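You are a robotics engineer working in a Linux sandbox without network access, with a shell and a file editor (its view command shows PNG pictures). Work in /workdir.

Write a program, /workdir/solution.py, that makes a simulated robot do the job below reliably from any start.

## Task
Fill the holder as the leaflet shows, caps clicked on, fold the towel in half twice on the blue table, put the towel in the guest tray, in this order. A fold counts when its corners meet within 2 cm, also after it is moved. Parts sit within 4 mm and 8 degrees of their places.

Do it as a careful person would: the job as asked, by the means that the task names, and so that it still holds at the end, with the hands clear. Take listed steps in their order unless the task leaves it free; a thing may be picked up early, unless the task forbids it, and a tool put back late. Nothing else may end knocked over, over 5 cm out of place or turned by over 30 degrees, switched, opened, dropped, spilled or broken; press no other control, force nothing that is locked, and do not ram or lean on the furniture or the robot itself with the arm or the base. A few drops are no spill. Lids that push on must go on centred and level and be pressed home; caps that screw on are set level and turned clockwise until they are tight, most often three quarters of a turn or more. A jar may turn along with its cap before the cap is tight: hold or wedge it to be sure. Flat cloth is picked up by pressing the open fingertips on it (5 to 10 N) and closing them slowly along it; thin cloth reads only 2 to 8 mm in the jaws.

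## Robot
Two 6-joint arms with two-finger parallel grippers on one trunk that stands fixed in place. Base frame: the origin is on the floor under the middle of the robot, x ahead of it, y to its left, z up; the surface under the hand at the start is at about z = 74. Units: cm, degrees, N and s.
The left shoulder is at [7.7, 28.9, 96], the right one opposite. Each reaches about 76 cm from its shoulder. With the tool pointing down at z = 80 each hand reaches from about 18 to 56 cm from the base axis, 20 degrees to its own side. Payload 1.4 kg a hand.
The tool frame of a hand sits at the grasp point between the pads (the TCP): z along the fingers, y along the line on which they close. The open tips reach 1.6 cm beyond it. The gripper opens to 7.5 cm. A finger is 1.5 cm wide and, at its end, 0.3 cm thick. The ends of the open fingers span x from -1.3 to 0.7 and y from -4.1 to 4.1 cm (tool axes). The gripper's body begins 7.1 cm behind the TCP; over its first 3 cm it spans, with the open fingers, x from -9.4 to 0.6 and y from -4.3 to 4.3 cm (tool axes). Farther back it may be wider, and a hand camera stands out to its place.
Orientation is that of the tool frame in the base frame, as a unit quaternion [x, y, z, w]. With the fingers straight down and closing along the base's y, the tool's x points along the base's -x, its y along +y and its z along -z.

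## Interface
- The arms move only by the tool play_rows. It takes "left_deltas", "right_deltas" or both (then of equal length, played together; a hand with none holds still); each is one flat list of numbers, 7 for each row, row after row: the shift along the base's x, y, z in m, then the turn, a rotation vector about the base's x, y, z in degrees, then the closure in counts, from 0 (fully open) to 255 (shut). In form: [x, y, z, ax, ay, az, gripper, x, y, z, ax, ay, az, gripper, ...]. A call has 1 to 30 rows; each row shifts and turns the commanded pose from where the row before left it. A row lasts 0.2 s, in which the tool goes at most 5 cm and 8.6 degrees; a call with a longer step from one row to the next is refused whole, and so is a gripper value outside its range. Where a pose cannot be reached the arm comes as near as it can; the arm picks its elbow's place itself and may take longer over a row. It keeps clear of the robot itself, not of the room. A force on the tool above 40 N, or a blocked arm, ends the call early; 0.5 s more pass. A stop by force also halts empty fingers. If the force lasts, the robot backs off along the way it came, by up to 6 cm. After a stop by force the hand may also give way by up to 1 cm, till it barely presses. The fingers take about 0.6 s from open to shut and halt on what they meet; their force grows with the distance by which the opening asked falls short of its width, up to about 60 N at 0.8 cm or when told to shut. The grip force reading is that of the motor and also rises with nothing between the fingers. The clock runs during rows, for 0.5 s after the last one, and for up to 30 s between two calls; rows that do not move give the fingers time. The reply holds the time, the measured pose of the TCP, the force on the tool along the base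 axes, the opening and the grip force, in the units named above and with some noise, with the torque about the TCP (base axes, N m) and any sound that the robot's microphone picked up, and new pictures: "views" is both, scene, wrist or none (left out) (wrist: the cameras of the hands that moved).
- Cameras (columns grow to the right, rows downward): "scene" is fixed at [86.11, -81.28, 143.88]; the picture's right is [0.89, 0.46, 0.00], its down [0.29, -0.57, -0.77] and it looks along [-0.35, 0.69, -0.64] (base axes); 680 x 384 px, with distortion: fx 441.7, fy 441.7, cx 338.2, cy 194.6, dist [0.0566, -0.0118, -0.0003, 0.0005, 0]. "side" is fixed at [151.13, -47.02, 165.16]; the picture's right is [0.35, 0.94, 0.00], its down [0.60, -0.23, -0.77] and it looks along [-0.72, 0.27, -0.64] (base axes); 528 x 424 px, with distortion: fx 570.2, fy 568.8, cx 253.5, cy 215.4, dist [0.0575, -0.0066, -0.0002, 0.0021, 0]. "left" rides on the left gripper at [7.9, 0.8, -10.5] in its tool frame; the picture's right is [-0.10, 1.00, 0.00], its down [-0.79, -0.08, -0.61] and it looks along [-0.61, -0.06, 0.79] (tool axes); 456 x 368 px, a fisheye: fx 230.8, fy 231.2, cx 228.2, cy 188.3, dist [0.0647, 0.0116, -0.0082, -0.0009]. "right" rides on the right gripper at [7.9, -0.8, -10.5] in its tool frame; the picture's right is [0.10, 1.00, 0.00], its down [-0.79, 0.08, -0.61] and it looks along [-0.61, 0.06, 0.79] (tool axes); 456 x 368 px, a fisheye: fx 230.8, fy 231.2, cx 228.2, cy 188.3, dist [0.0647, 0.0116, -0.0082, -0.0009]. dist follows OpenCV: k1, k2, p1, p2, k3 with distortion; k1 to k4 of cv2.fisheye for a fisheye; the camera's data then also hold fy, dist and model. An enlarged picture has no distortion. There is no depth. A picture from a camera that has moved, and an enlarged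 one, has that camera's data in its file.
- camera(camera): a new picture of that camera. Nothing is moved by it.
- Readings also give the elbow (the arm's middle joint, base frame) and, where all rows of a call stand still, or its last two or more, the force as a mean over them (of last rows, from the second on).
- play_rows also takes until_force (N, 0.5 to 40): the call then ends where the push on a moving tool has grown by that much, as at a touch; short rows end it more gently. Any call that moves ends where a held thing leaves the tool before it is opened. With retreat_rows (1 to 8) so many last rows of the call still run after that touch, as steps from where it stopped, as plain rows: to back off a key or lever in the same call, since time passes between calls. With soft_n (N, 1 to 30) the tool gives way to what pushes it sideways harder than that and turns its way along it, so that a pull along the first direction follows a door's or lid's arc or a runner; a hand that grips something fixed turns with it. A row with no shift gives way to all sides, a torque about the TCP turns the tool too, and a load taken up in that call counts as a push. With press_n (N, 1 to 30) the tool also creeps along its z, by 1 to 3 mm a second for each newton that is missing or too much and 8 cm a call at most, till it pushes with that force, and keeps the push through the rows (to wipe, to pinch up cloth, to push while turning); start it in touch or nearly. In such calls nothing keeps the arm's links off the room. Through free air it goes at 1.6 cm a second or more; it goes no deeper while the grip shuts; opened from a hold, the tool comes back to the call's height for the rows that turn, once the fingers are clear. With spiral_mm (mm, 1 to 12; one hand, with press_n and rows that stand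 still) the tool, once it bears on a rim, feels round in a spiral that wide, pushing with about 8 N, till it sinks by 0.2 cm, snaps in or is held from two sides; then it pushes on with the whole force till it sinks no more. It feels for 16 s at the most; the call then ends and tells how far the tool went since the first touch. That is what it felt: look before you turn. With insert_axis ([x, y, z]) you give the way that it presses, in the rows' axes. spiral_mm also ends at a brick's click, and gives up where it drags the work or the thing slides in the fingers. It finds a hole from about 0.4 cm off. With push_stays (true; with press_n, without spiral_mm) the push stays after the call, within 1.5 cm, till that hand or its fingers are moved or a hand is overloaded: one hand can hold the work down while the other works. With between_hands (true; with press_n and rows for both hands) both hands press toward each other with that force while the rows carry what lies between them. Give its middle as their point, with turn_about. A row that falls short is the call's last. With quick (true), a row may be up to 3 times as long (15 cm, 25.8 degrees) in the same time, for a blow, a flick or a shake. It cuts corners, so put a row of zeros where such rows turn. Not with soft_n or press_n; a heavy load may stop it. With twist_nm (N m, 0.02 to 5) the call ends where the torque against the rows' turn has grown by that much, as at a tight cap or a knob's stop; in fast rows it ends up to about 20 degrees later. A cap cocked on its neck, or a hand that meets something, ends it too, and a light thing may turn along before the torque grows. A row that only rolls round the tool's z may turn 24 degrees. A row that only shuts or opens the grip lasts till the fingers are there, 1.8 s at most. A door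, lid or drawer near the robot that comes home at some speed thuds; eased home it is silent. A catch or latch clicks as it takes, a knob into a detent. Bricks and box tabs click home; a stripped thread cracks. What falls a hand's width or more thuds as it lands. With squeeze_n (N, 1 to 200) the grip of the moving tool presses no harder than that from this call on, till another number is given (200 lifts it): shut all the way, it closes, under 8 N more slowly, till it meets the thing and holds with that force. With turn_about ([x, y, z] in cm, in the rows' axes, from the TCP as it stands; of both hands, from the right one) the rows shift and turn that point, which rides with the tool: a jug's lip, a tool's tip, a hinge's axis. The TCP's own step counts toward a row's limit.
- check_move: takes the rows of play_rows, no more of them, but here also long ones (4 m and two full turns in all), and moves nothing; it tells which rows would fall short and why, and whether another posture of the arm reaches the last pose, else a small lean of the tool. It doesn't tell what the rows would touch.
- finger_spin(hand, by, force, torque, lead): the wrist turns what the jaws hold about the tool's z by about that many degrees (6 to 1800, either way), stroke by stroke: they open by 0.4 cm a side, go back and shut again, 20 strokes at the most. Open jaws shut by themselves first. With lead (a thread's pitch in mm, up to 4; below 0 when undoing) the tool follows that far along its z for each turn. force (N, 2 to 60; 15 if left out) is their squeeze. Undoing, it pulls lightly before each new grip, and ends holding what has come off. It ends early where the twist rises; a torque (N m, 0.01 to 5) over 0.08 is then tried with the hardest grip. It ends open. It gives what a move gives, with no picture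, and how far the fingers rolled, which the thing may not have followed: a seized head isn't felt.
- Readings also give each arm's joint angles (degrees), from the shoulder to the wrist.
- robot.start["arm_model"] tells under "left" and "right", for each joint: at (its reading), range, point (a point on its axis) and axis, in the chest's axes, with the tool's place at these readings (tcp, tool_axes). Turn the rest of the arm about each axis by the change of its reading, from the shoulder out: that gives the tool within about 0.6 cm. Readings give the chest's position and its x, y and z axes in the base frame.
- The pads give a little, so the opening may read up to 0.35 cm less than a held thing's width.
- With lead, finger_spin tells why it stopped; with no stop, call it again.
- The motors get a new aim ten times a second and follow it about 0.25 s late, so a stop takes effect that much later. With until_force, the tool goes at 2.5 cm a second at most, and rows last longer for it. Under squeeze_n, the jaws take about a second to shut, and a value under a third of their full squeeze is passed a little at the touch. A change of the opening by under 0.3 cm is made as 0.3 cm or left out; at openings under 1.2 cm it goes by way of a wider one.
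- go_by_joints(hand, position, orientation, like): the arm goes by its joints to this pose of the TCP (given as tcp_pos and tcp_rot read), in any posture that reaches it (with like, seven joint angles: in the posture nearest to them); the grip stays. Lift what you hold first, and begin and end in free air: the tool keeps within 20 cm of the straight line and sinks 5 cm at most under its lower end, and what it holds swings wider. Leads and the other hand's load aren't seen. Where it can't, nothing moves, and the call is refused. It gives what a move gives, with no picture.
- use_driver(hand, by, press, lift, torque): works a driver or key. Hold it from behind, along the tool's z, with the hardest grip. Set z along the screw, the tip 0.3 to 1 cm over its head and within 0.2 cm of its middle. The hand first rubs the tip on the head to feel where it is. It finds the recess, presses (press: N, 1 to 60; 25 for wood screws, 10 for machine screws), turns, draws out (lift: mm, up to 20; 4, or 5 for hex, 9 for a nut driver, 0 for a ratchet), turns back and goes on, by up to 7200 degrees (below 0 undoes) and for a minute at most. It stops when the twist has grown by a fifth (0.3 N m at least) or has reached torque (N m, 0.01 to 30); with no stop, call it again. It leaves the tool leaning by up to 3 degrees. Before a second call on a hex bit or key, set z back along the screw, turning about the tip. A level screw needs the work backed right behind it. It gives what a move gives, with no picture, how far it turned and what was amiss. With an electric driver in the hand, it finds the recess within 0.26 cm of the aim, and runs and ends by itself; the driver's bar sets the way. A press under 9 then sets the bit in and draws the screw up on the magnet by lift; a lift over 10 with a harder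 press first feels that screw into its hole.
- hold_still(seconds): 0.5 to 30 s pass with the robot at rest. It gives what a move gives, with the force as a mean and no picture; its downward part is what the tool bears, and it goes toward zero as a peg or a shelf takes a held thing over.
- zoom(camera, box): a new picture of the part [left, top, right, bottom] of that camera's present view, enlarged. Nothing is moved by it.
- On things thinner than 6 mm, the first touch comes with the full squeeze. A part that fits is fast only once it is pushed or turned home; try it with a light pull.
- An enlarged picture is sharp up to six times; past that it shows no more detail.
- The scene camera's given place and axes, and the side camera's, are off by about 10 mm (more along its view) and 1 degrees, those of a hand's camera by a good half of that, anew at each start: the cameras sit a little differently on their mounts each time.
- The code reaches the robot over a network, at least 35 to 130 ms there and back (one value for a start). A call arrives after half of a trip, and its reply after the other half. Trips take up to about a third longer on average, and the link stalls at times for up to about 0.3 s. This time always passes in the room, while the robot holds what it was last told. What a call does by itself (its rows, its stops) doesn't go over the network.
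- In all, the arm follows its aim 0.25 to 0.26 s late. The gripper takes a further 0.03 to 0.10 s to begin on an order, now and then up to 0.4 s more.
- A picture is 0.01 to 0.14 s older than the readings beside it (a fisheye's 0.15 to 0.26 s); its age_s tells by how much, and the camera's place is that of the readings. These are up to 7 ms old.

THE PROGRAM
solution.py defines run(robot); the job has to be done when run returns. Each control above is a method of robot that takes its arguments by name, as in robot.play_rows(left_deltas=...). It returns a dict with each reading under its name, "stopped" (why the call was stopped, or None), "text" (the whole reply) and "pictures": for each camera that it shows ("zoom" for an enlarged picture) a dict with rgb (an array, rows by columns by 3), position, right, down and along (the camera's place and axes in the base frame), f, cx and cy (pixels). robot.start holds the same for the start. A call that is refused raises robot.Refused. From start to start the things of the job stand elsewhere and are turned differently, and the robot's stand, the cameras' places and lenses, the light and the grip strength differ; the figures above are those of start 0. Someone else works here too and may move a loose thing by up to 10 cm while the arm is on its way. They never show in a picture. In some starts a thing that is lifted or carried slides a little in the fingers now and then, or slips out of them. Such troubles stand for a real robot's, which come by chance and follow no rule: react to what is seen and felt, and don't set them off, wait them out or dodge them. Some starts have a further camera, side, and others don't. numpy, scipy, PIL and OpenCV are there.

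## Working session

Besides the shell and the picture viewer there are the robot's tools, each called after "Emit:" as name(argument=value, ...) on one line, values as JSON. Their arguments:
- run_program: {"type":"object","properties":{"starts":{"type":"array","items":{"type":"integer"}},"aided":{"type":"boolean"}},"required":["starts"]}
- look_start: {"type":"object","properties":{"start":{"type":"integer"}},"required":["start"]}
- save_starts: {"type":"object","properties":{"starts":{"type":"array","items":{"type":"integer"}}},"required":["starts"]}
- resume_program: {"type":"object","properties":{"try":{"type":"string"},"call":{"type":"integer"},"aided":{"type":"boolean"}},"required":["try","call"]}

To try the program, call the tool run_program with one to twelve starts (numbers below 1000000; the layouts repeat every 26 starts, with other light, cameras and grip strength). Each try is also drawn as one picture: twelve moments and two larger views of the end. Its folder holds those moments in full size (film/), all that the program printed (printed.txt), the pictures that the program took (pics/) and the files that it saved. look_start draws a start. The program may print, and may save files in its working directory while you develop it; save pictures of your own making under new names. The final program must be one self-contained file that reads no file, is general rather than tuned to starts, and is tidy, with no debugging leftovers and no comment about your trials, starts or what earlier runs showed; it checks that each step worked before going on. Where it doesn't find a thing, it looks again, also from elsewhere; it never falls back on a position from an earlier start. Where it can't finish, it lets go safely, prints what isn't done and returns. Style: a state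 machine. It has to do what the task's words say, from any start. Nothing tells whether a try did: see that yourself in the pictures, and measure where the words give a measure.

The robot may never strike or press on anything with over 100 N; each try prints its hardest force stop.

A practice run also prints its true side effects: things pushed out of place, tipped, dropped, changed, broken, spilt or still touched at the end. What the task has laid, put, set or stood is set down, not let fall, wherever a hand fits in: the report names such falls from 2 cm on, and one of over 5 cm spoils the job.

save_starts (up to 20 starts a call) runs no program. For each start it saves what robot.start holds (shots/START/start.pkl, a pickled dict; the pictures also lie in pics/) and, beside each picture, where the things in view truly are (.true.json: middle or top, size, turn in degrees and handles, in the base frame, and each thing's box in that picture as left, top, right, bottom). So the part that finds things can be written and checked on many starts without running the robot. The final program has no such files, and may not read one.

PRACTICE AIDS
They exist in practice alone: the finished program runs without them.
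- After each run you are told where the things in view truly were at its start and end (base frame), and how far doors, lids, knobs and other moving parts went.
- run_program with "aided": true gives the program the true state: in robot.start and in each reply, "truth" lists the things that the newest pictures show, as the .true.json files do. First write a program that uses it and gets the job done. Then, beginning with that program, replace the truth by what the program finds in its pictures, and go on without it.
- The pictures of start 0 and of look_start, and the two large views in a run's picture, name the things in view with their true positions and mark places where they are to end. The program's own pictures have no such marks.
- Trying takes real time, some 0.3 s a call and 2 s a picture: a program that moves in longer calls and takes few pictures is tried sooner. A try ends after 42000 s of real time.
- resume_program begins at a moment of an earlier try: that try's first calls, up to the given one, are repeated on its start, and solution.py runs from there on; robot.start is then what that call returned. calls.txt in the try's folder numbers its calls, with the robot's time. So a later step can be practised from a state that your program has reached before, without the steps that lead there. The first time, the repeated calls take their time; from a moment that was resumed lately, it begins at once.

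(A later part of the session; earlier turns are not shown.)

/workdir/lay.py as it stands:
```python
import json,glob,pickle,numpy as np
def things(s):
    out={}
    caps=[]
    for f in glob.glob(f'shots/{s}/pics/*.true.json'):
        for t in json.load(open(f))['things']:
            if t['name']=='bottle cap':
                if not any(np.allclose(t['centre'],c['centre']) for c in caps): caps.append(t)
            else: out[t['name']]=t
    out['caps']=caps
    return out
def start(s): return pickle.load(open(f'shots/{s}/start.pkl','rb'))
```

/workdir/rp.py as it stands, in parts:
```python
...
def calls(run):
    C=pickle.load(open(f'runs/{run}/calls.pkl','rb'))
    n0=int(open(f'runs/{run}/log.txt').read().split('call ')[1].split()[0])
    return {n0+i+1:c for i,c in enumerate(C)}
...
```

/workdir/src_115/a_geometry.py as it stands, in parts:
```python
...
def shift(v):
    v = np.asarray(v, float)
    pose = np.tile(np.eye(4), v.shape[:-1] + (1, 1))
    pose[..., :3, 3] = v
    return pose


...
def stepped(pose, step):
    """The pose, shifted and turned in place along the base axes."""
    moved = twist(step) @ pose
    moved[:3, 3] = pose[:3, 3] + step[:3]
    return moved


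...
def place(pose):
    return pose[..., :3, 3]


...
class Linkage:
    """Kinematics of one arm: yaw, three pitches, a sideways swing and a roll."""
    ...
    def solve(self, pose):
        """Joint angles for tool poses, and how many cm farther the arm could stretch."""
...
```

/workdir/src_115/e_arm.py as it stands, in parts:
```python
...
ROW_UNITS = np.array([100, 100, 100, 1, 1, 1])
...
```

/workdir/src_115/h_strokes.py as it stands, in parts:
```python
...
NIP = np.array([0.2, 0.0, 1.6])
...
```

```bash
cd /workdir && sed -e "s/out.append((sh.mean().*/out.append((sh.mean(),run[-3:],th[-1],'z',place(P(ls[-1],h))[2:]-74.5,'moved in release',difference(P(ls[-1],h),P(rl[0],h)),'lean',round(np.degrees(np.arcsin(P(ls[-1],h)[2,1]))),'at pinch',round(np.degrees(np.arcsin(P(th[-1],h)[2,1]))),'hang',round(np.degrees(np.arcsin(P(ls[-2],h)[2,1]))),'tilt',round(np.degrees(np.arcsin(P(ls[-1],h)[2,0]))),'open',fo[:1],'free',ff,[x[:80] for x in C[ls[-1]][2]['text'].split(chr(10)) if 'short' in x]))/" q40.py > q41.py; python q41.py 114
```

```text
0.2 271 582 z [2.6] moved in release [-0.8 -0.2 -0.8 -1.5 1.7 0.4] lean 25 at pinch 36 hang 82 tilt -33 open [1.9] free [3.8 4.1 4.3 3.4] []
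0.2 284 1041 z [3.3] moved in release [-1.1 0.5 -0.6 1.8 2.4 -0.3] lean 27 at pinch 41 hang 40 tilt 11 open [3.2] free [3.6 4.4 4.4 3.8] []
0.2 284 867 z [3.4] moved in release [-1.1 0.5 -0.7 1.3 2.5 -0.5] lean 27 at pinch 42 hang 40 tilt 11 open [2.3] free [3.2 4.5 4.1 3.9] []
0.2 272 854 z [2.5] moved in release [-1.3 0.3 -0.9 0.3 3.0 -0.0] lean 26 at pinch 41 hang 48 tilt -11 open [3.0] free [3.5 4.7 4.7 4.1] []
0.3 282 460 z [1.5] moved in release [-0.9 0.2 -0.5 0.1 2.6 0.1] lean 23 at pinch 37 hang 35 tilt 6 open [2.4] free [2.6 3.1 3.4 2.1] []
0.3 290 309 z [2.3] moved in release [-0.9 -0.2 -0.8 -0.8 2.2 -0.1] lean 23 at pinch 39 hang 58 tilt -32 open [2.8] free [3.3 4.1 4.2 2.9] []
0.5 293 924 z [2.5] moved in release [-1.0 -0.5 -1.1 -1.9 2.0 0.3] lean 23 at pinch 38 hang 79 tilt -33 open [2.7] free [3.8 4.3 4.7 3.8] []
0.5 286 611 z [3.2] moved in release [-0.6 -0.4 -0.7 -1.4 1.8 0.2] lean 26 at pinch 38 hang 84 tilt -34 open [2.1] free [3.5 3.8 4.0 2.7] []
0.6 282 888 z [1.5] moved in release [-0.9 0.1 -0.5 0.4 2.5 -0.4] lean 23 at pinch 37 hang 34 tilt -1 open [2.4] free [2.5 3.5 3.6 3.1] []
0.7 274 761 z [2.3] moved in release [-0.7 -0.5 -1.0 -1.6 2.0 0.2] lean 24 at pinch 41 hang 80 tilt -32 open [3.1] free [3.5 4.3 4.5 3.7] []
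0.8 284 725 z [3.3] moved in release [-1.2 0.5 -0.8 1.5 2.4 0.4] lean 26 at pinch 42 hang 39 tilt 5 open [2.6] free [3.7 4.6 4.6 3.7] []
0.8 284 437 z [3.3] moved in release [-0.9 0.4 -0.6 1.1 2.0 0.1] lean 27 at pinch 42 hang 40 tilt 11 open [3.1] free [3.2 3.8 5.0 3.6] []
0.8 294 445 z [2.6] moved in release [-0.4 1.1 -0.8 2.3 1.6 0.3] lean 26 at pinch 39 hang 69 tilt -38 open [2.1] free [4.0 5.0 5.5 4.8] []
0.8 272 680 z [2.7] moved in release [-1.1 0.3 -0.8 0.1 2.6 0.2] lean 26 at pinch 40 hang 48 tilt -11 open [3.2] free [4.4 5.1 5.3 4.3] []
0.9 282 711 z [1.7] moved in release [-1.2 0.2 -0.7 0.2 2.9 -0.2] lean 23 at pinch 37 hang 35 tilt -1 open [3.1] free [3.4 4.3 4.4 3.2] []
0.9 274 994 z [2.2] moved in release [-0.8 -0.4 -1.0 -1.2 1.8 0.1] lean 24 at pinch 40 hang 81 tilt -32 open [1.5] free [3.7 3.8 4.7 3.4] []
0.9 290 871 z [2.4] moved in release [-0.8 -0.1 -0.8 -1.0 2.2 -0.1] lean 24 at pinch 40 hang 71 tilt -27 open [2.3] free [3.4 3.9 4.5 3.1] []
1.0 276 436 z [2.1] moved in release [-0.9 -0.4 -1.2 -1.2 2.3 0.1] lean 22 at pinch 38 hang 77 tilt -20 open [0.8] free [3.6 4.2 4.7 3.5] []
1.0 272 1040 z [2.8] moved in release [-0.9 0.2 -0.5 0.3 2.1 0.2] lean 26 at pinch 20 hang 49 tilt -12 open [2.5] free [2.5 3.7 4.3 2.8] []
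1.0 279 597 z [1.1] moved in release [-1.1 0.2 -0.6 0.6 2.5 0.1] lean 21 at pinch 37 hang 32 tilt -13 open [3.2] free [3.9 4.7 4.6 3.9] []
1.1 293 556 z [1.9] moved in release [-0.9 -0.6 -0.8 -1.6 2.2 0.2] lean 23 at pinch 38 hang 77 tilt -20 open [2.4] free [4.2 5.2 5.0 4.9] []
1.1 272 418 z [2.5] moved in release [-1.0 0.2 -0.7 0.2 2.4 0.2] lean 26 at pinch 41 hang 48 tilt -11 open [3.1] free [3.5 4.6 4.6 3.4] []
1.1 278 754 z [1.4] moved in release [0.6 -0.5 -0.5 -0.7 -1.6 0.6] lean 20 at pinch 39 hang 14 tilt -5 open [2.7] free [3.1 4.3 4.3 4.1] []
1.2 282 1169 z [1.4] moved in release [-1.0 0.1 -0.6 0.1 2.7 -0.2] lean 24 at pinch 38 hang 35 tilt -1 open [2.1] free [2.4 3.6 3.4 2.9] []
1.2 279 823 z [1.3] moved in release [-1.1 0.2 -0.6 0.5 2.3 -0.1] lean 21 at pinch 37 hang 32 tilt -5 open [3.0] free [4.3 4.9 5.6 4.3] []
1.2 271 863 z [2.7] moved in release [-0.8 -0.4 -1.0 -1.4 2.1 -0.1] lean 25 at pinch 39 hang 82 tilt -34 open [2.3] free [3.5 4.2 4.3 3.9] []
1.3 294 850 z [2.4] moved in release [-0.5 1.2 -0.7 2.6 1.6 0.7] lean 26 at pinch 39 hang 69 tilt -31 open [3.3] free [5.0 5.9 6.1 5.0] []
1.3 294 644 z [2.5] moved in release [-0.5 1.2 -0.8 2.7 1.6 0.6] lean 26 at pinch 39 hang 69 tilt -38 open [2.5] free [3.6 5.0 5.0 4.7] []
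1.4 293 359 z [2.3] moved in release [-0.9 -0.6 -1.0 -1.7 2.1 0.2] lean 24 at pinch 38 hang 79 tilt -20 open [1.4] free [2.6 3.8 4.0 3.8] []
1.7 286 758 z [3.9] moved in release [-0.7 -0.5 -0.8 -1.7 1.9 -0.2] lean 24 at pinch 38 hang 71 tilt -36 open [1.9] free [2.1 4.0 4.2 3.6] []
1.8 286 932 z [3.2] moved in release [-0.7 -0.5 -0.8 -2.0 1.9 -0.2] lean 26 at pinch 39 hang 71 tilt -34 open [2.3] free [3.0 4.1 4.4 3.6] []
1.8 276 1088 z [1.8] moved in release [-0.9 -0.3 -1.0 -1.2 2.5 0.2] lean 21 at pinch 33 hang 76 tilt -20 open [1.4] free [1.6 2.9 3.6 2.4] []
2.4 293 718 z [2.2] moved in release [-0.8 -0.4 -1.1 -1.4 2.0 -0.1] lean 23 at pinch 38 hang 78 tilt -20 open [1.3] free [2.3 3.9 4.3 3.9] []
2.4 276 912 z [2.1] moved in release [-1.0 -0.3 -1.2 -1.3 2.8 0.2] lean 22 at pinch 38 hang 77 tilt -20 open [0.5] free [1.8 4.1 4.3 3.2] []
2.4 294 1048 z [2.0] moved in release [-0.2 0.4 -0.2 1.2 0.6 0.1] lean 25 at pinch 38 hang 72 tilt -38 open [0.6] free [0.6 0.6 3.5 4.5] []
```

```bash
cd /workdir && cat > q42.py <<'E'
from rp import *
run,n,h=sys.argv[1],int(sys.argv[2]),sys.argv[3]; C=calls(run)
def P(n):
    p=shift(C[n][2][h+'_tcp_pos']); p[:3,:3]=Rotation.from_quat(C[n][2][h+'_tcp_rot']).as_matrix(); return p
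p=P(n-1); f=lambda p:(place(p@shift(NIP)).round(1),round(np.degrees(np.arcsin(p[2,1]))),round(np.degrees(np.arcsin(p[2,0]))),Linkage(h).solve(p)[0].round())
for i,row in enumerate(np.reshape(C[n][1][h+'_deltas'],(-1,7))):
    p=stepped(p,row[:6]*ROW_UNITS)
    if i%2 or i>16: print(*f(p))
for k in (n,n+1): print('read',*f(P(k)),C[k][2][h+'_wrist_force'],C[k][2][h+'_ft_torque'])
print(C[n][2]['text'][:300], C[n][2]['time_s']-C[n-1][2]['time_s'])
E
python q42.py 114_start276 918 right; grep "lay_stack>sweep" runs/114_start282/log.txt | cut -c1-60 | head -2;  python q42.py 114_start282 466 right
```

```text
462 t859 lay_stack>sweep>sweep 23  r [ 54.99 -32.76 100.35] 
466 t865 lay_stack>sweep>sweep 22  r [ 36.2  -27.32  77.46] Traceback (most recent call last):
  File "/workdir/q42.py", line 5, in <module>
    p=P(n-1); f=lambda p:(place(p@shift(NIP)).round(1),round(np.degrees(np.arcsin(p[2,1]))),round(np.degrees(np.arcsin(p[2,0]))),Linkage(h).solve(p)[0].round())
  File "/workdir/q42.py", line 4, in P
    p=shift(C[n][2][h+'_tcp_pos']); p[:3,:3]=Rotation.from_quat(C[n][2][h+'_tcp_rot']).as_matrix(); return p
            ~~~~~~~^^^^^^^^^^^^^^
KeyError: 'right_tcp_pos'
Traceback (most recent call last):
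  File "/workdir/q42.py", line 5, in <module>
    p=P(n-1); f=lambda p:(place(p@shift(NIP)).round(1),round(np.degrees(np.arcsin(p[2,1]))),round(np.degrees(np.arcsin(p[2,0]))),Linkage(h).solve(p)[0].round())
  File "/workdir/q42.py", line 4, in P
    p=shift(C[n][2][h+'_tcp_pos']); p[:3,:3]=Rotation.from_quat(C[n][2][h+'_tcp_rot']).as_matrix(); return p
            ~~~~~~~^^^^^^^^^^^^^^
KeyError: 'right_tcp_pos'
```

```bash
cd /workdir && sed -i 's/P(n-1)/P(n-4)/; s/C\[n-1\]/C[n-4]/' q42.py; python q42.py 114_start276 918 right;  python q42.py 114_start282 466 right
```

```text
[ 83.9 -24.1  95.7] 78 -9 [   2.   75.  -54. -102.   -3.  -81.]
[ 83.5 -24.6  93.3] 79 -8 [  -0.   76.  -52. -106.    3.  -81.]
[ 81.8 -25.9  91.2] 78 -7 [  -4.   76.  -46. -110.   14.  -80.]
[ 79.5 -27.   89. ] 69 -11 [ -6.  73. -46. -97.  22. -71.]
[ 77.2 -28.1  86.4] 59 -15 [ -6.  69. -40. -90.  19. -63.]
[ 74.8 -29.3  83.6] 51 -18 [ -7.  65. -34. -87.  16. -58.]
[ 72.4 -30.4  80.8] 44 -20 [ -7.  64. -29. -84.  13. -53.]
[ 70.3 -31.4  78.3] 37 -22 [ -7.  63. -26. -81.   9. -49.]
[ 68.6 -32.2  76.2] 29 -22 [ -7.  66. -32. -71.   6. -45.]
[ 68.  -32.5  75.4] 25 -21 [ -6.  69. -38. -64.   4. -43.]
[ 67.4 -32.8  74.6] 21 -20 [ -6.  72. -45. -57.   3. -41.]
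[ 66.9 -33.   74.1] 18 -19 [ -6.  75. -51. -51.   2. -40.]
[ 66.5 -33.2  73.6] 16 -19 [ -6.  79. -58. -45.   1. -39.]
read [ 68.1 -33.1  76.6] 22 -20 [ -7.  73. -51. -52.   3. -41.] [-3.2, 1.0, 0.9] [0.21, -0.2, -0.07]
read [ 67.1 -33.4  75.4] 19 -19 [ -7.  74. -52. -50.   2. -40.] [0.3, 0.1, 1.4] [-0.01, 0.01, -0.01]
time_s: 1842.5
left_tcp_pos: [19.86, 49.98, 100.36]
left_tcp_rot: [-0.473, 0.872, 0.059, 0.111]
left_wrist_force: [0.2, 0.0, -0.2]
left_ft_torque: [0.01, -0.02, 0.0]
left_finger_gap: 7.45
left_finger_force: 0.1
left_joint angles: [-55.3, -9.8, 0.0, 107.3, 68.0, 90.3, 1.6]
left_elbow: [4.62, 28.02, 1 5.2999999999999545
[ 55.4 -32.4  97.5] 35 4 [-13.  22.  -3. -52.  15. -74.]
[ 54.8 -32.4  95.1] 36 4 [-14.  21.   4. -58.  15. -74.]
[ 52.6 -32.2  93. ] 36 3 [-14.  17.  15. -65.  16. -74.]
[ 50.  -31.4  90.7] 37 3 [-14.  13.  26. -73.  16. -74.]
[ 47.4 -30.5  88.1] 38 3 [-13.  10.  37. -82.  16. -74.]
[ 44.8 -29.6  85.4] 38 3 [-13.   9.  47. -91.  15. -75.]
[ 42.2 -28.8  82.7] 39 3 [ -13.    9.   56. -100.   15.  -75.]
[ 39.9 -28.   80.2] 39 3 [ -12.   11.   63. -111.   15.  -76.]
[ 37.9 -27.3  78. ] 34 4 [ -11.   13.   65. -110.   14.  -76.]
[ 37.  -27.1  77.1] 30 5 [ -10.   14.   63. -105.   13.  -77.]
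[ 36.3 -26.8  76.3] 26 5 [ -10.   16.   61. -100.   12.  -77.]
[ 35.7 -26.6  75.6] 22 6 [ -9.  17.  60. -97.  11. -77.]
[ 35.2 -26.5  75.1] 20 6 [ -8.  18.  58. -95.  11. -78.]
read [ 36.8 -26.9  76. ] 23 6 [ -9.  17.  58. -96.  11. -79.] [-0.8, -0.6, 2.3] [-0.03, -0.18, -0.03]
read [ 35.9 -26.8  75.5] 21 6 [ -9.  18.  58. -94.  11. -79.] [-0.8, -0.3, 0.9] [0.03, 0.0, -0.01]
time_s: 864.7
left_tcp_pos: [20.27, 50.14, 100.29]
left_tcp_rot: [-0.465, 0.874, 0.081, 0.113]
left_wrist_force: [0.6, -0.3, 0.4]
left_ft_torque: [-0.02, 0.01, 0.02]
left_finger_gap: 7.5
left_finger_force: 0.3
left_joint angles: [-53.2, -10.2, 0.0, 108.0, 66.5, 92.9, 2.5]
left_elbow: [4.41, 27.89, 1 5.300000000000068
```

```bash
cd /workdir && ls && diff -rq src src_115; cmp solution.py solution_115.py; cat src/i_folding.py
```

```text
__pycache__
base.py
build.py
cal1.py
cal2.py
cal_obs.pkl
cd.py
colstat.py
core.py
cs.py
cy.py
dev.py
e1.py
ed.py
ends115.txt
f1.py
f2.py
fin.py
ft.py
ft2.py
go1
hdr.py
lay.py
lg
lint.py
lk.py
log.txt
lw
map.py
mj.py
mjall
mk.py
mock.py
mock2.py
mont.py
ms.py
mv.py
old.txt
old_g_towel.py
p1.py
p10.py
p11.py
p12.py
p13.py
p2.py
p3.py
p4.py
p5.py
p6.py
p7.py
p8.py
p9.py
pf.py
pics
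q1.py
q10.py
q11.py
q12.py
q13.py
q14.py
q15.py
q16.py
q17.py
q18.py
q19.py
q2.py
q20.py
q21.py
q22.py
q23.py
q24.py
q25.py
q26.py
q27.py
q28.py
q29.py
q3.py
q30.py
q31.py
q32.py
q33.py
q34.py
q35.py
q36.py
q37.py
q38.py
q39.py
q4.py
q40.py
q41.py
q42.py
q5.py
q6.py
q7.py
q8.py
q9.py
r1.py
r2.py
r3.py
r3all
r4.py
resume.txt
rp.py
runs
s1.py
s10.py
s11.py
s12.py
s13.py
s14.py
s15.py
s16.py
s17.py
s18.py
s19.py
s2.py
s20.py
s21.py
s22.py
s23.py
s24.py
s3.py
s4.py
s5.py
s6.py
s7.py
s8.py
s9.py
see.py
sh1
shots
solution.py
solution_115.py
src
src_016
src_058
src_061
src_062
src_063
src_078
src_080
src_093
src_113
src_114
src_115
st.py
start0
surveys.txt
t1.py
t2.py
tb.py
tb2.py
tb3.py
tl
tr.py
tw.py
v
variants.txt
vw.py
wh.py
x1.py
x2.py
x3.py
x4.py
x5.py
x6.py
x7.py
x8.py
x9.py
x_fold1.py
x_transfer.py
xh.py
xv.py


# ---------------------------------------------------------------------------------------------
# Handling the towel
# ---------------------------------------------------------------------------------------------

# How far the upper corners are set back from the lower ones, along and outward, at the end that stays and at the flap.
SETBACKS = np.array([(-0.1, -0.35), (0.6, -1.1)])
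FLIP_LEAN = 10
RETRY_LEANS = (0, 4, -4, 8)


def nip_of(arm):
    return place(arm.pose @ shift(NIP))


def pinching(arm):
    return arm.load is None and arm.closure > 250


def holds_cloth(arm):
    return pinching(arm) and arm.gap > 0.01 and arm.reading('finger_force') > 1.5


def check_hold(arms):
    if not all(map(holds_cloth, arms)):
        raise Trouble('the towel has slipped from the fingers')


def fine_way(arm, poses):
    """The fingertips' way, as read, in straight legs on which the wrist's joints turn evenly and so keep to their ranges."""
    def quartered(points):
        return np.r_[np.concatenate(np.linspace(points[:-1], points[1:], 4, endpoint=False, axis=1)), points[-1:]]

    way = arm.linkage.tool(quartered(np.r_[[arm.linkage.solve(arm.command)[0]], arm.aim_for(np.array(poses))]))
    way = np.r_[[arm.command], way[1:]] @ shift(NIP)
    way[:, :3, 3] = quartered(place(way[::4]))
    return way


def sweep(paths, speed=3.0, held=True):
    """Leads the fingertips of one hand or both through their poses, in step."""
    ways = {arm: fine_way(arm, poses) for arm, poses in paths.items()}
    steps = np.array([difference(way[:-1], way[1:]) for way in ways.values()])
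    time = np.r_[0, np.cumsum(np.maximum(norm(steps[..., :3]) / speed, norm(steps[..., 3:]) / 7).max(0) + 1e-6)]
    moments = np.interp(eased(int(np.ceil(1.32 * time[-1]))) * time[-1], time, np.arange(len(time)))
    legs = np.minimum(moments.astype(int), len(time) - 2)
    rows = {arm: arm.rows(np.concatenate([between(way[leg], way[leg + 1], [moment - leg]) for leg, moment in zip(legs, moments)])
                          @ shift(-NIP)) for arm, way in ways.items()}
    reply = next(iter(paths)).link.play(rows)
    if reply['stopped']:
        raise Trouble(f'the hands stopped: {reply["stopped"]}')
    if held:
        check_hold(paths)


def note_lag(arms):
    """The lag that friction has left will be much the same after a further move in the same direction."""
    for arm in arms:
        arm.lag = (arm.linkage.solve(arm.command)[0] - arm.reach(arm.pose)[0]).clip(-2 * PLAY, 2 * PLAY)


def sight_corner(arm, corner, layers, reach=2.5):
    """Looks where a corner lies. If the picture of the strip ends short of it, the opposite corner tells."""
    view = arm.look()
    seen = corner.fitted([view], layers, reach)
    if layers == 2 and view.label_at(carry(seen.pose, [-0.5, 0, 1])) == UNSEEN:
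        seen = corner.opposite().fitted([view], layers, reach).opposite()
    if seen.score < FLAT - 0.15:
        raise Trouble('a corner of the towel does not lie as it did')
    return seen


class Pinch:
    """A hand that takes the hem beside a corner. It looks from the first pose and pinches in the stance of the second."""

    def __init__(self, arm, grip, corner, poses, facing=0):
        self.arm, self.grip, self.corner, self.facing, self.outlook = arm, grip, corner, facing, poses[0]
        self.stance = inverse(corner.hem(facing).frames(grip.start)[1]) @ poses[1]
        self.planned_heading, self.poses, self.stray = corner.heading, None, None

    def aim(self):
        self.corner = sight_corner(self.arm, self.corner, self.grip.layers)

    def leeways(self, poses):
        """What a pinch leaves to spare: in the joints' ranges, and beside the bottles."""
        angles, slack = self.arm.reach(np.r_[poses, raised(poses[:1], 4)])
        centres, radii = self.arm.balls(angles, self.grip.opening)
        return slack.min(), (self.arm.scene.things_gap(centres) - radii).min() - 0.3

    def hover(self):
        """Brings the open fingertips just over the hem. After a miss the hand leans a little otherwise."""
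        arm, grip = self.arm, self.grip
        arm.rise()
        arm.travel(self.outlook, grip.opening)
        self.aim()
        rows = grip.outer_finger + (0, 0, 0, RETRY_LEANS[arm.misses % 4], 0)
        hems = [Corner(shift(self.corner.point) @ turn(2, heading), self.corner.side).hem(self.facing)
                for heading in (self.corner.heading, self.planned_heading)]
        ways = [np.c_[rows[:, :3], np.minimum(rows[:, 3], grip.lean + more)] for more in (15, 7, 0)]
        choices = [hem.frames(way) @ shift(np.outer(grip.gaps / 2, [0, -hem.side, 0])) @ turn(1, tilt) @ self.stance
                   for tilt in (0, -7, 7) for hem in hems for way in ways]
        self.poses = max(choices, key=lambda poses: min(0.5, *self.leeways(poses)))
        if self.leeways(self.poses)[1] < -0.3:
            raise Trouble('the towel lies too close to the bottles')
        arm.line(raised(self.poses[0], 4))
        arm.approach(raised(self.poses[0], 1.8))

    def pressing(self):
        """The rows that set the fingertips down and press, and those that close them slowly."""
        arm, grip = self.arm, self.grip
        touch = arm.bearing(self.poses[0], NIP, 0)
        poses = np.array([arm.bearing(pose, NIP, grip.press) for pose in self.poses])
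        down = np.r_[between(arm.command, touch, [0, 0.4, 0.75, 1]), between(touch, poses[0], [0, 0.5, 1])]
        return arm.rows(down), arm.rows(np.r_[poses, poses[[-1, -1]]], np.r_[grip.gaps[1:], 0, 0])

    def note_stray(self):
        """How far along the hem and outward the fingertips have come down beside their aim."""
        hem = self.corner.hem(self.facing)
        along, outward, _ = (nip_of(self.arm) - carry(self.poses[0], NIP)) @ hem.pose[:3, :3]
        self.stray = np.array([along, hem.side * outward, 0, 0, 0])


class TipPinch(Pinch):
    """A hand that takes the tip at which a course begins; after a miss it tries farther in, or for the top layer lower down."""

    def __init__(self, course, footprint):
        super().__init__(course.arm, course.grip, course.hem, course.poses()[[2, 0]])
        self.footprint = footprint

    def aim(self):
        if self.poses is None:
            if not self.footprint.still_there(self.arm.look()):
                raise Trouble('the towel has been moved')
        elif self.grip is TOP_GRIP:
            self.corner = Corner(raised(self.corner.pose, -0.6), self.corner.side)
        else:
            self.corner = self.corner.moved(0, -0.7)


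def take_hold(*pinches):
    link = pinches[0].arm.link
    for _ in range(3):
        for pinch in sorted(pinches, key=lambda pinch: pinch.arm.parked):
            pinch.hover()
        arms = [pinch.arm for pinch in pinches]
        down, closing = zip(*(pinch.pressing() for pinch in pinches))
        if link.play(dict(zip(arms, down)), squeeze_n=200)['stopped']:
            raise Trouble('the fingers have met something on their way down')
        for pinch in pinches:
            pinch.note_stray()
        if link.play(dict(zip(arms, closing)))['stopped']:
            link.play({arm: [[0, 0, 0, 0, 0, 0, 255]] for arm in arms})
        for arm, pinch in zip(arms, pinches):
            arm.misses = 0 if holds_cloth(arm) and arm.gap > pinch.grip.bulk else arm.misses + 1
        pinches = [pinch for pinch in pinches if pinch.arm.misses]
        if not pinches:
            return
        for pinch in pinches:
            pinch.arm.grip(1.5)
    raise Trouble('the fingers have missed the towel')


def release(arms, opening=3.0, ways_out=None):
    """Opens slowly, so that the hem unbends, draws the fingers out from under it and goes up."""
    for _ in range(3):
        rows = {arm: np.c_[np.zeros((6, 6)), np.linspace(arm.closure, closure_for(opening), 7)[1:]] for arm in arms}
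        if not arms[0].link.play(rows)['stopped']:
            break
    if ways_out:
        sweep(dict(zip(arms, ways_out)), 1.0, held=False)
    for arm in arms:
        arm.rise(1.5)


def stretch(arms):
    """Draws the hands apart till the towel is taut between them, and eases off. Gives their distance."""
    left, right = arms
    way = unit((nip_of(left) - nip_of(right)) * (1, 1, 0))

    def widen(by):
        left.link.play({arm: [np.r_[way * by / 400 * arm.linkage.side, 0, 0, 0, 255]] * 2 for arm in arms})
        check_hold(arms)
        return norm(nip_of(left) - nip_of(right))

    spans = [0, widen(1.5)]
    while spans[-1] - spans[-2] > 0.8 and spans[-1] < DIAGONAL - 3:
        spans.append(widen(1.5))
    return spans[-1] - 0.3


def spread_out(courses, footprint, site, depth):
    take_hold(*(TipPinch(course, footprint) for course in courses))
    sweep({course.arm: course.poses()[1:] for course in courses})
    lay_out(courses, site, depth)


def lay_out(holds, site, depth):
    """Draws the towel taut as it hangs at the end of these courses, and lays it out away from the robot."""
    arms = [hold.arm for hold in holds]
    courses = plan_laying(holds, site, depth, stretch(arms))
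    sweep({course.arm: course.poses()[:1] for course in courses})
    sweep({course.arm: course.poses()[1:] for course in courses}, 2.5)
    release(arms)


def shake_out(course, footprint):
    """Lets the towel hang from one hand, which untangles it, and lays it down at full length."""
    arm, poses = course.arm, course.poses()
    arm.other.park()
    take_hold(TipPinch(course, footprint))
    sweep({arm: poses[1:7]}, 4)
    sweep({arm: poses[7:]})
    release([arm])


def fold_lengthwise(courses, corners, site, flap_side, least):
    """Hangs the towel from the ends of a long edge, lays half of it down and sets these corners on the lower ones.

    The upper half will run on the inside of the second fold, so it is set back a little from the flap's end.
    Gives the middle of the strip's open side; if the lower edge does not come to lie flat, the towel is left hanging.
    """
    arms = [course.arm for course in courses]
    pinches = [Pinch(course.arm, HEM_GRIP, corner, course.poses(), course.facing) for course, corner in zip(courses, corners)]
    take_hold(*pinches)
    sweep({course.arm: course.poses()[2:len(PEEL) + 1] for course in courses})
    lower = Corner.pair(site, LONG + 0.6)

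    def follow(rows, speed, setbacks=SETBACKS):
        ends = [corner.moved(*setback) for corner, setback in zip(lower, setbacks[::-flap_side])]
        sweep({course.arm: hem_course(course.arm, course.facing, (end, rows + pinch.stray)).poses(course.costs.argmin())
               for course, pinch, end in zip(courses, pinches, ends)}, speed)

    follow(FIRST_FOLD[:-4], 2, 0 * SETBACKS)
    for look in range(4):
        seen = [corner.fitted([arm.look()], 1, 4 if look else 6, 20) for arm, corner in zip(arms, lower)]
        length = norm(seen[0].point - seen[1].point)
        hung_short = not look and carry(inverse(site), place(edge_between(*seen)))[0] > 3
        if min(corner.score for corner in seen) < least or abs(length - LONG) > 1.5 or hung_short:
            follow(FIRST_FOLD[[-7, -9, 0]], 2)
            return None
        expected, lower = lower, Corner.pair(edge_between(*seen), length)
        if look and max(norm(corner.point - before.point) for corner, before in zip(lower, expected)) < 1:
            break
        follow(FIRST_FOLD[[-4]], 1.5, 0 * SETBACKS)
    follow(FIRST_FOLD[-3:-1], 1.5)
    note_lag(arms)
    follow(FIRST_FOLD[-1:], 1)
    release(arms)
    return edge_between(*lower)


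def fold_across(arms, flap, end):
    """Flips one end of the strip onto the other. The pinch drags the strip, so half way the hand looks where that end lies."""
    course = cheapest(Course.along(arm, STRIP_GRIP.opening, (flap, SECOND_FOLD)) for arm in arms)
    arm, pinch = course.arm, Pinch(course.arm, STRIP_GRIP, flap, course.poses())
    arm.other.park()
    take_hold(pinch)

    def arc_to(corner):
        arc, landing = SECOND_FOLD[2:], Corner(corner.pose, flap.side).moved(-0.3, LONG)
        from_flap, to_end = pinch.corner.frames(arc), landing.frames(arc + pinch.stray * (1, -1, 0, 0, 0))
        shares = np.linspace(0, 1.1, len(arc)).clip(0, 1)
        frames = np.concatenate([between(a, b, [share]) for a, b, share in zip(from_flap, to_end, shares)])
        way = Course(arm, frames @ turn(0, flap.side * FLIP_LEAN * shares), arc[:, 4], 3, leans=flap.side * LEANS[2:])
        return way.poses(course.costs.argmin())

    end = end.moved(0, -2.3)
    sweep({arm: arc_to(end)[:7]}, 2.5)
    arm.catch_up()
    end = sight_corner(arm, end, 2, 4)
    poses = arc_to(end)
    sweep({arm: poses[7:-2]}, 2)
    note_lag([arm])
    sweep({arm: poses[-2:-1]}, 1.5)
    release([arm], 3.0, [poses[-1:]])


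def take_stack(arms, corner):
    """Lifts the folded towel by the end with its corners. Gives the arm and its stance."""
    courses = [Course.along(arm, STACK_GRIP.opening, (corner, LIFT_STACK)) for arm in arms]
    costs = np.array([course.costs + Berth(course.arm, corner.side).costs for course in courses])
    index, stance = np.unravel_index(costs.argmin(), costs.shape)
    if np.isinf(costs.min()):
        raise Trouble('no arm reaches from the towel to the tray')
    arm, poses = arms[index], courses[index].poses(stance)
    arm.other.park()
    take_hold(Pinch(arm, STACK_GRIP, corner, poses))
    sweep({arm: poses[2:]})
    arm.catch_up()
    return arm, stance


def lay_stack(arm, side, stance):
    """Swings the hanging stack over the tray and lays it in. Gives the heading of its short edges."""
    scene = arm.scene
    for _ in range(3):
        poses, corner = Berth(arm, side).plan(stance)
        sweep({arm: swing_to(arm, poses[0])})
        if not scene.tray_moved([arm.look()] + fixed_views(arm.link, scene)):
            break
    sweep({arm: poses[1:]}, 2)
    release([arm], 4.0)
    return corner.heading


def put_down(arms):
    """Brings whatever the hands still hold well over the table, lowers it as far as there is room, and lets go of it."""
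    paths = {}
    for arm in arms:
        height = max(0, (load_foot(arm)[2] if arm.load else nip_of(arm)[2] - 3) - TABLE_Z)
        inward = np.clip(17 - arm.scene.inset(nip_of(arm)), 0, 2 * height) * arm.scene.table[:3, 1]
        paths[arm] = [arm.pose]
        for step in (inward * (arm.load is None), -height * UP):
            way = shift(np.linspace(0, step, 24)) @ paths[arm][-1]
            paths[arm].append(way[np.argmin(np.r_[np.isfinite(effort(arm, way[1:], 3.5)), False])])
    try:
        sweep(paths, held=False)
    finally:
        for arm in arms:
            arm.load = None
        release(arms, 4.2)
```

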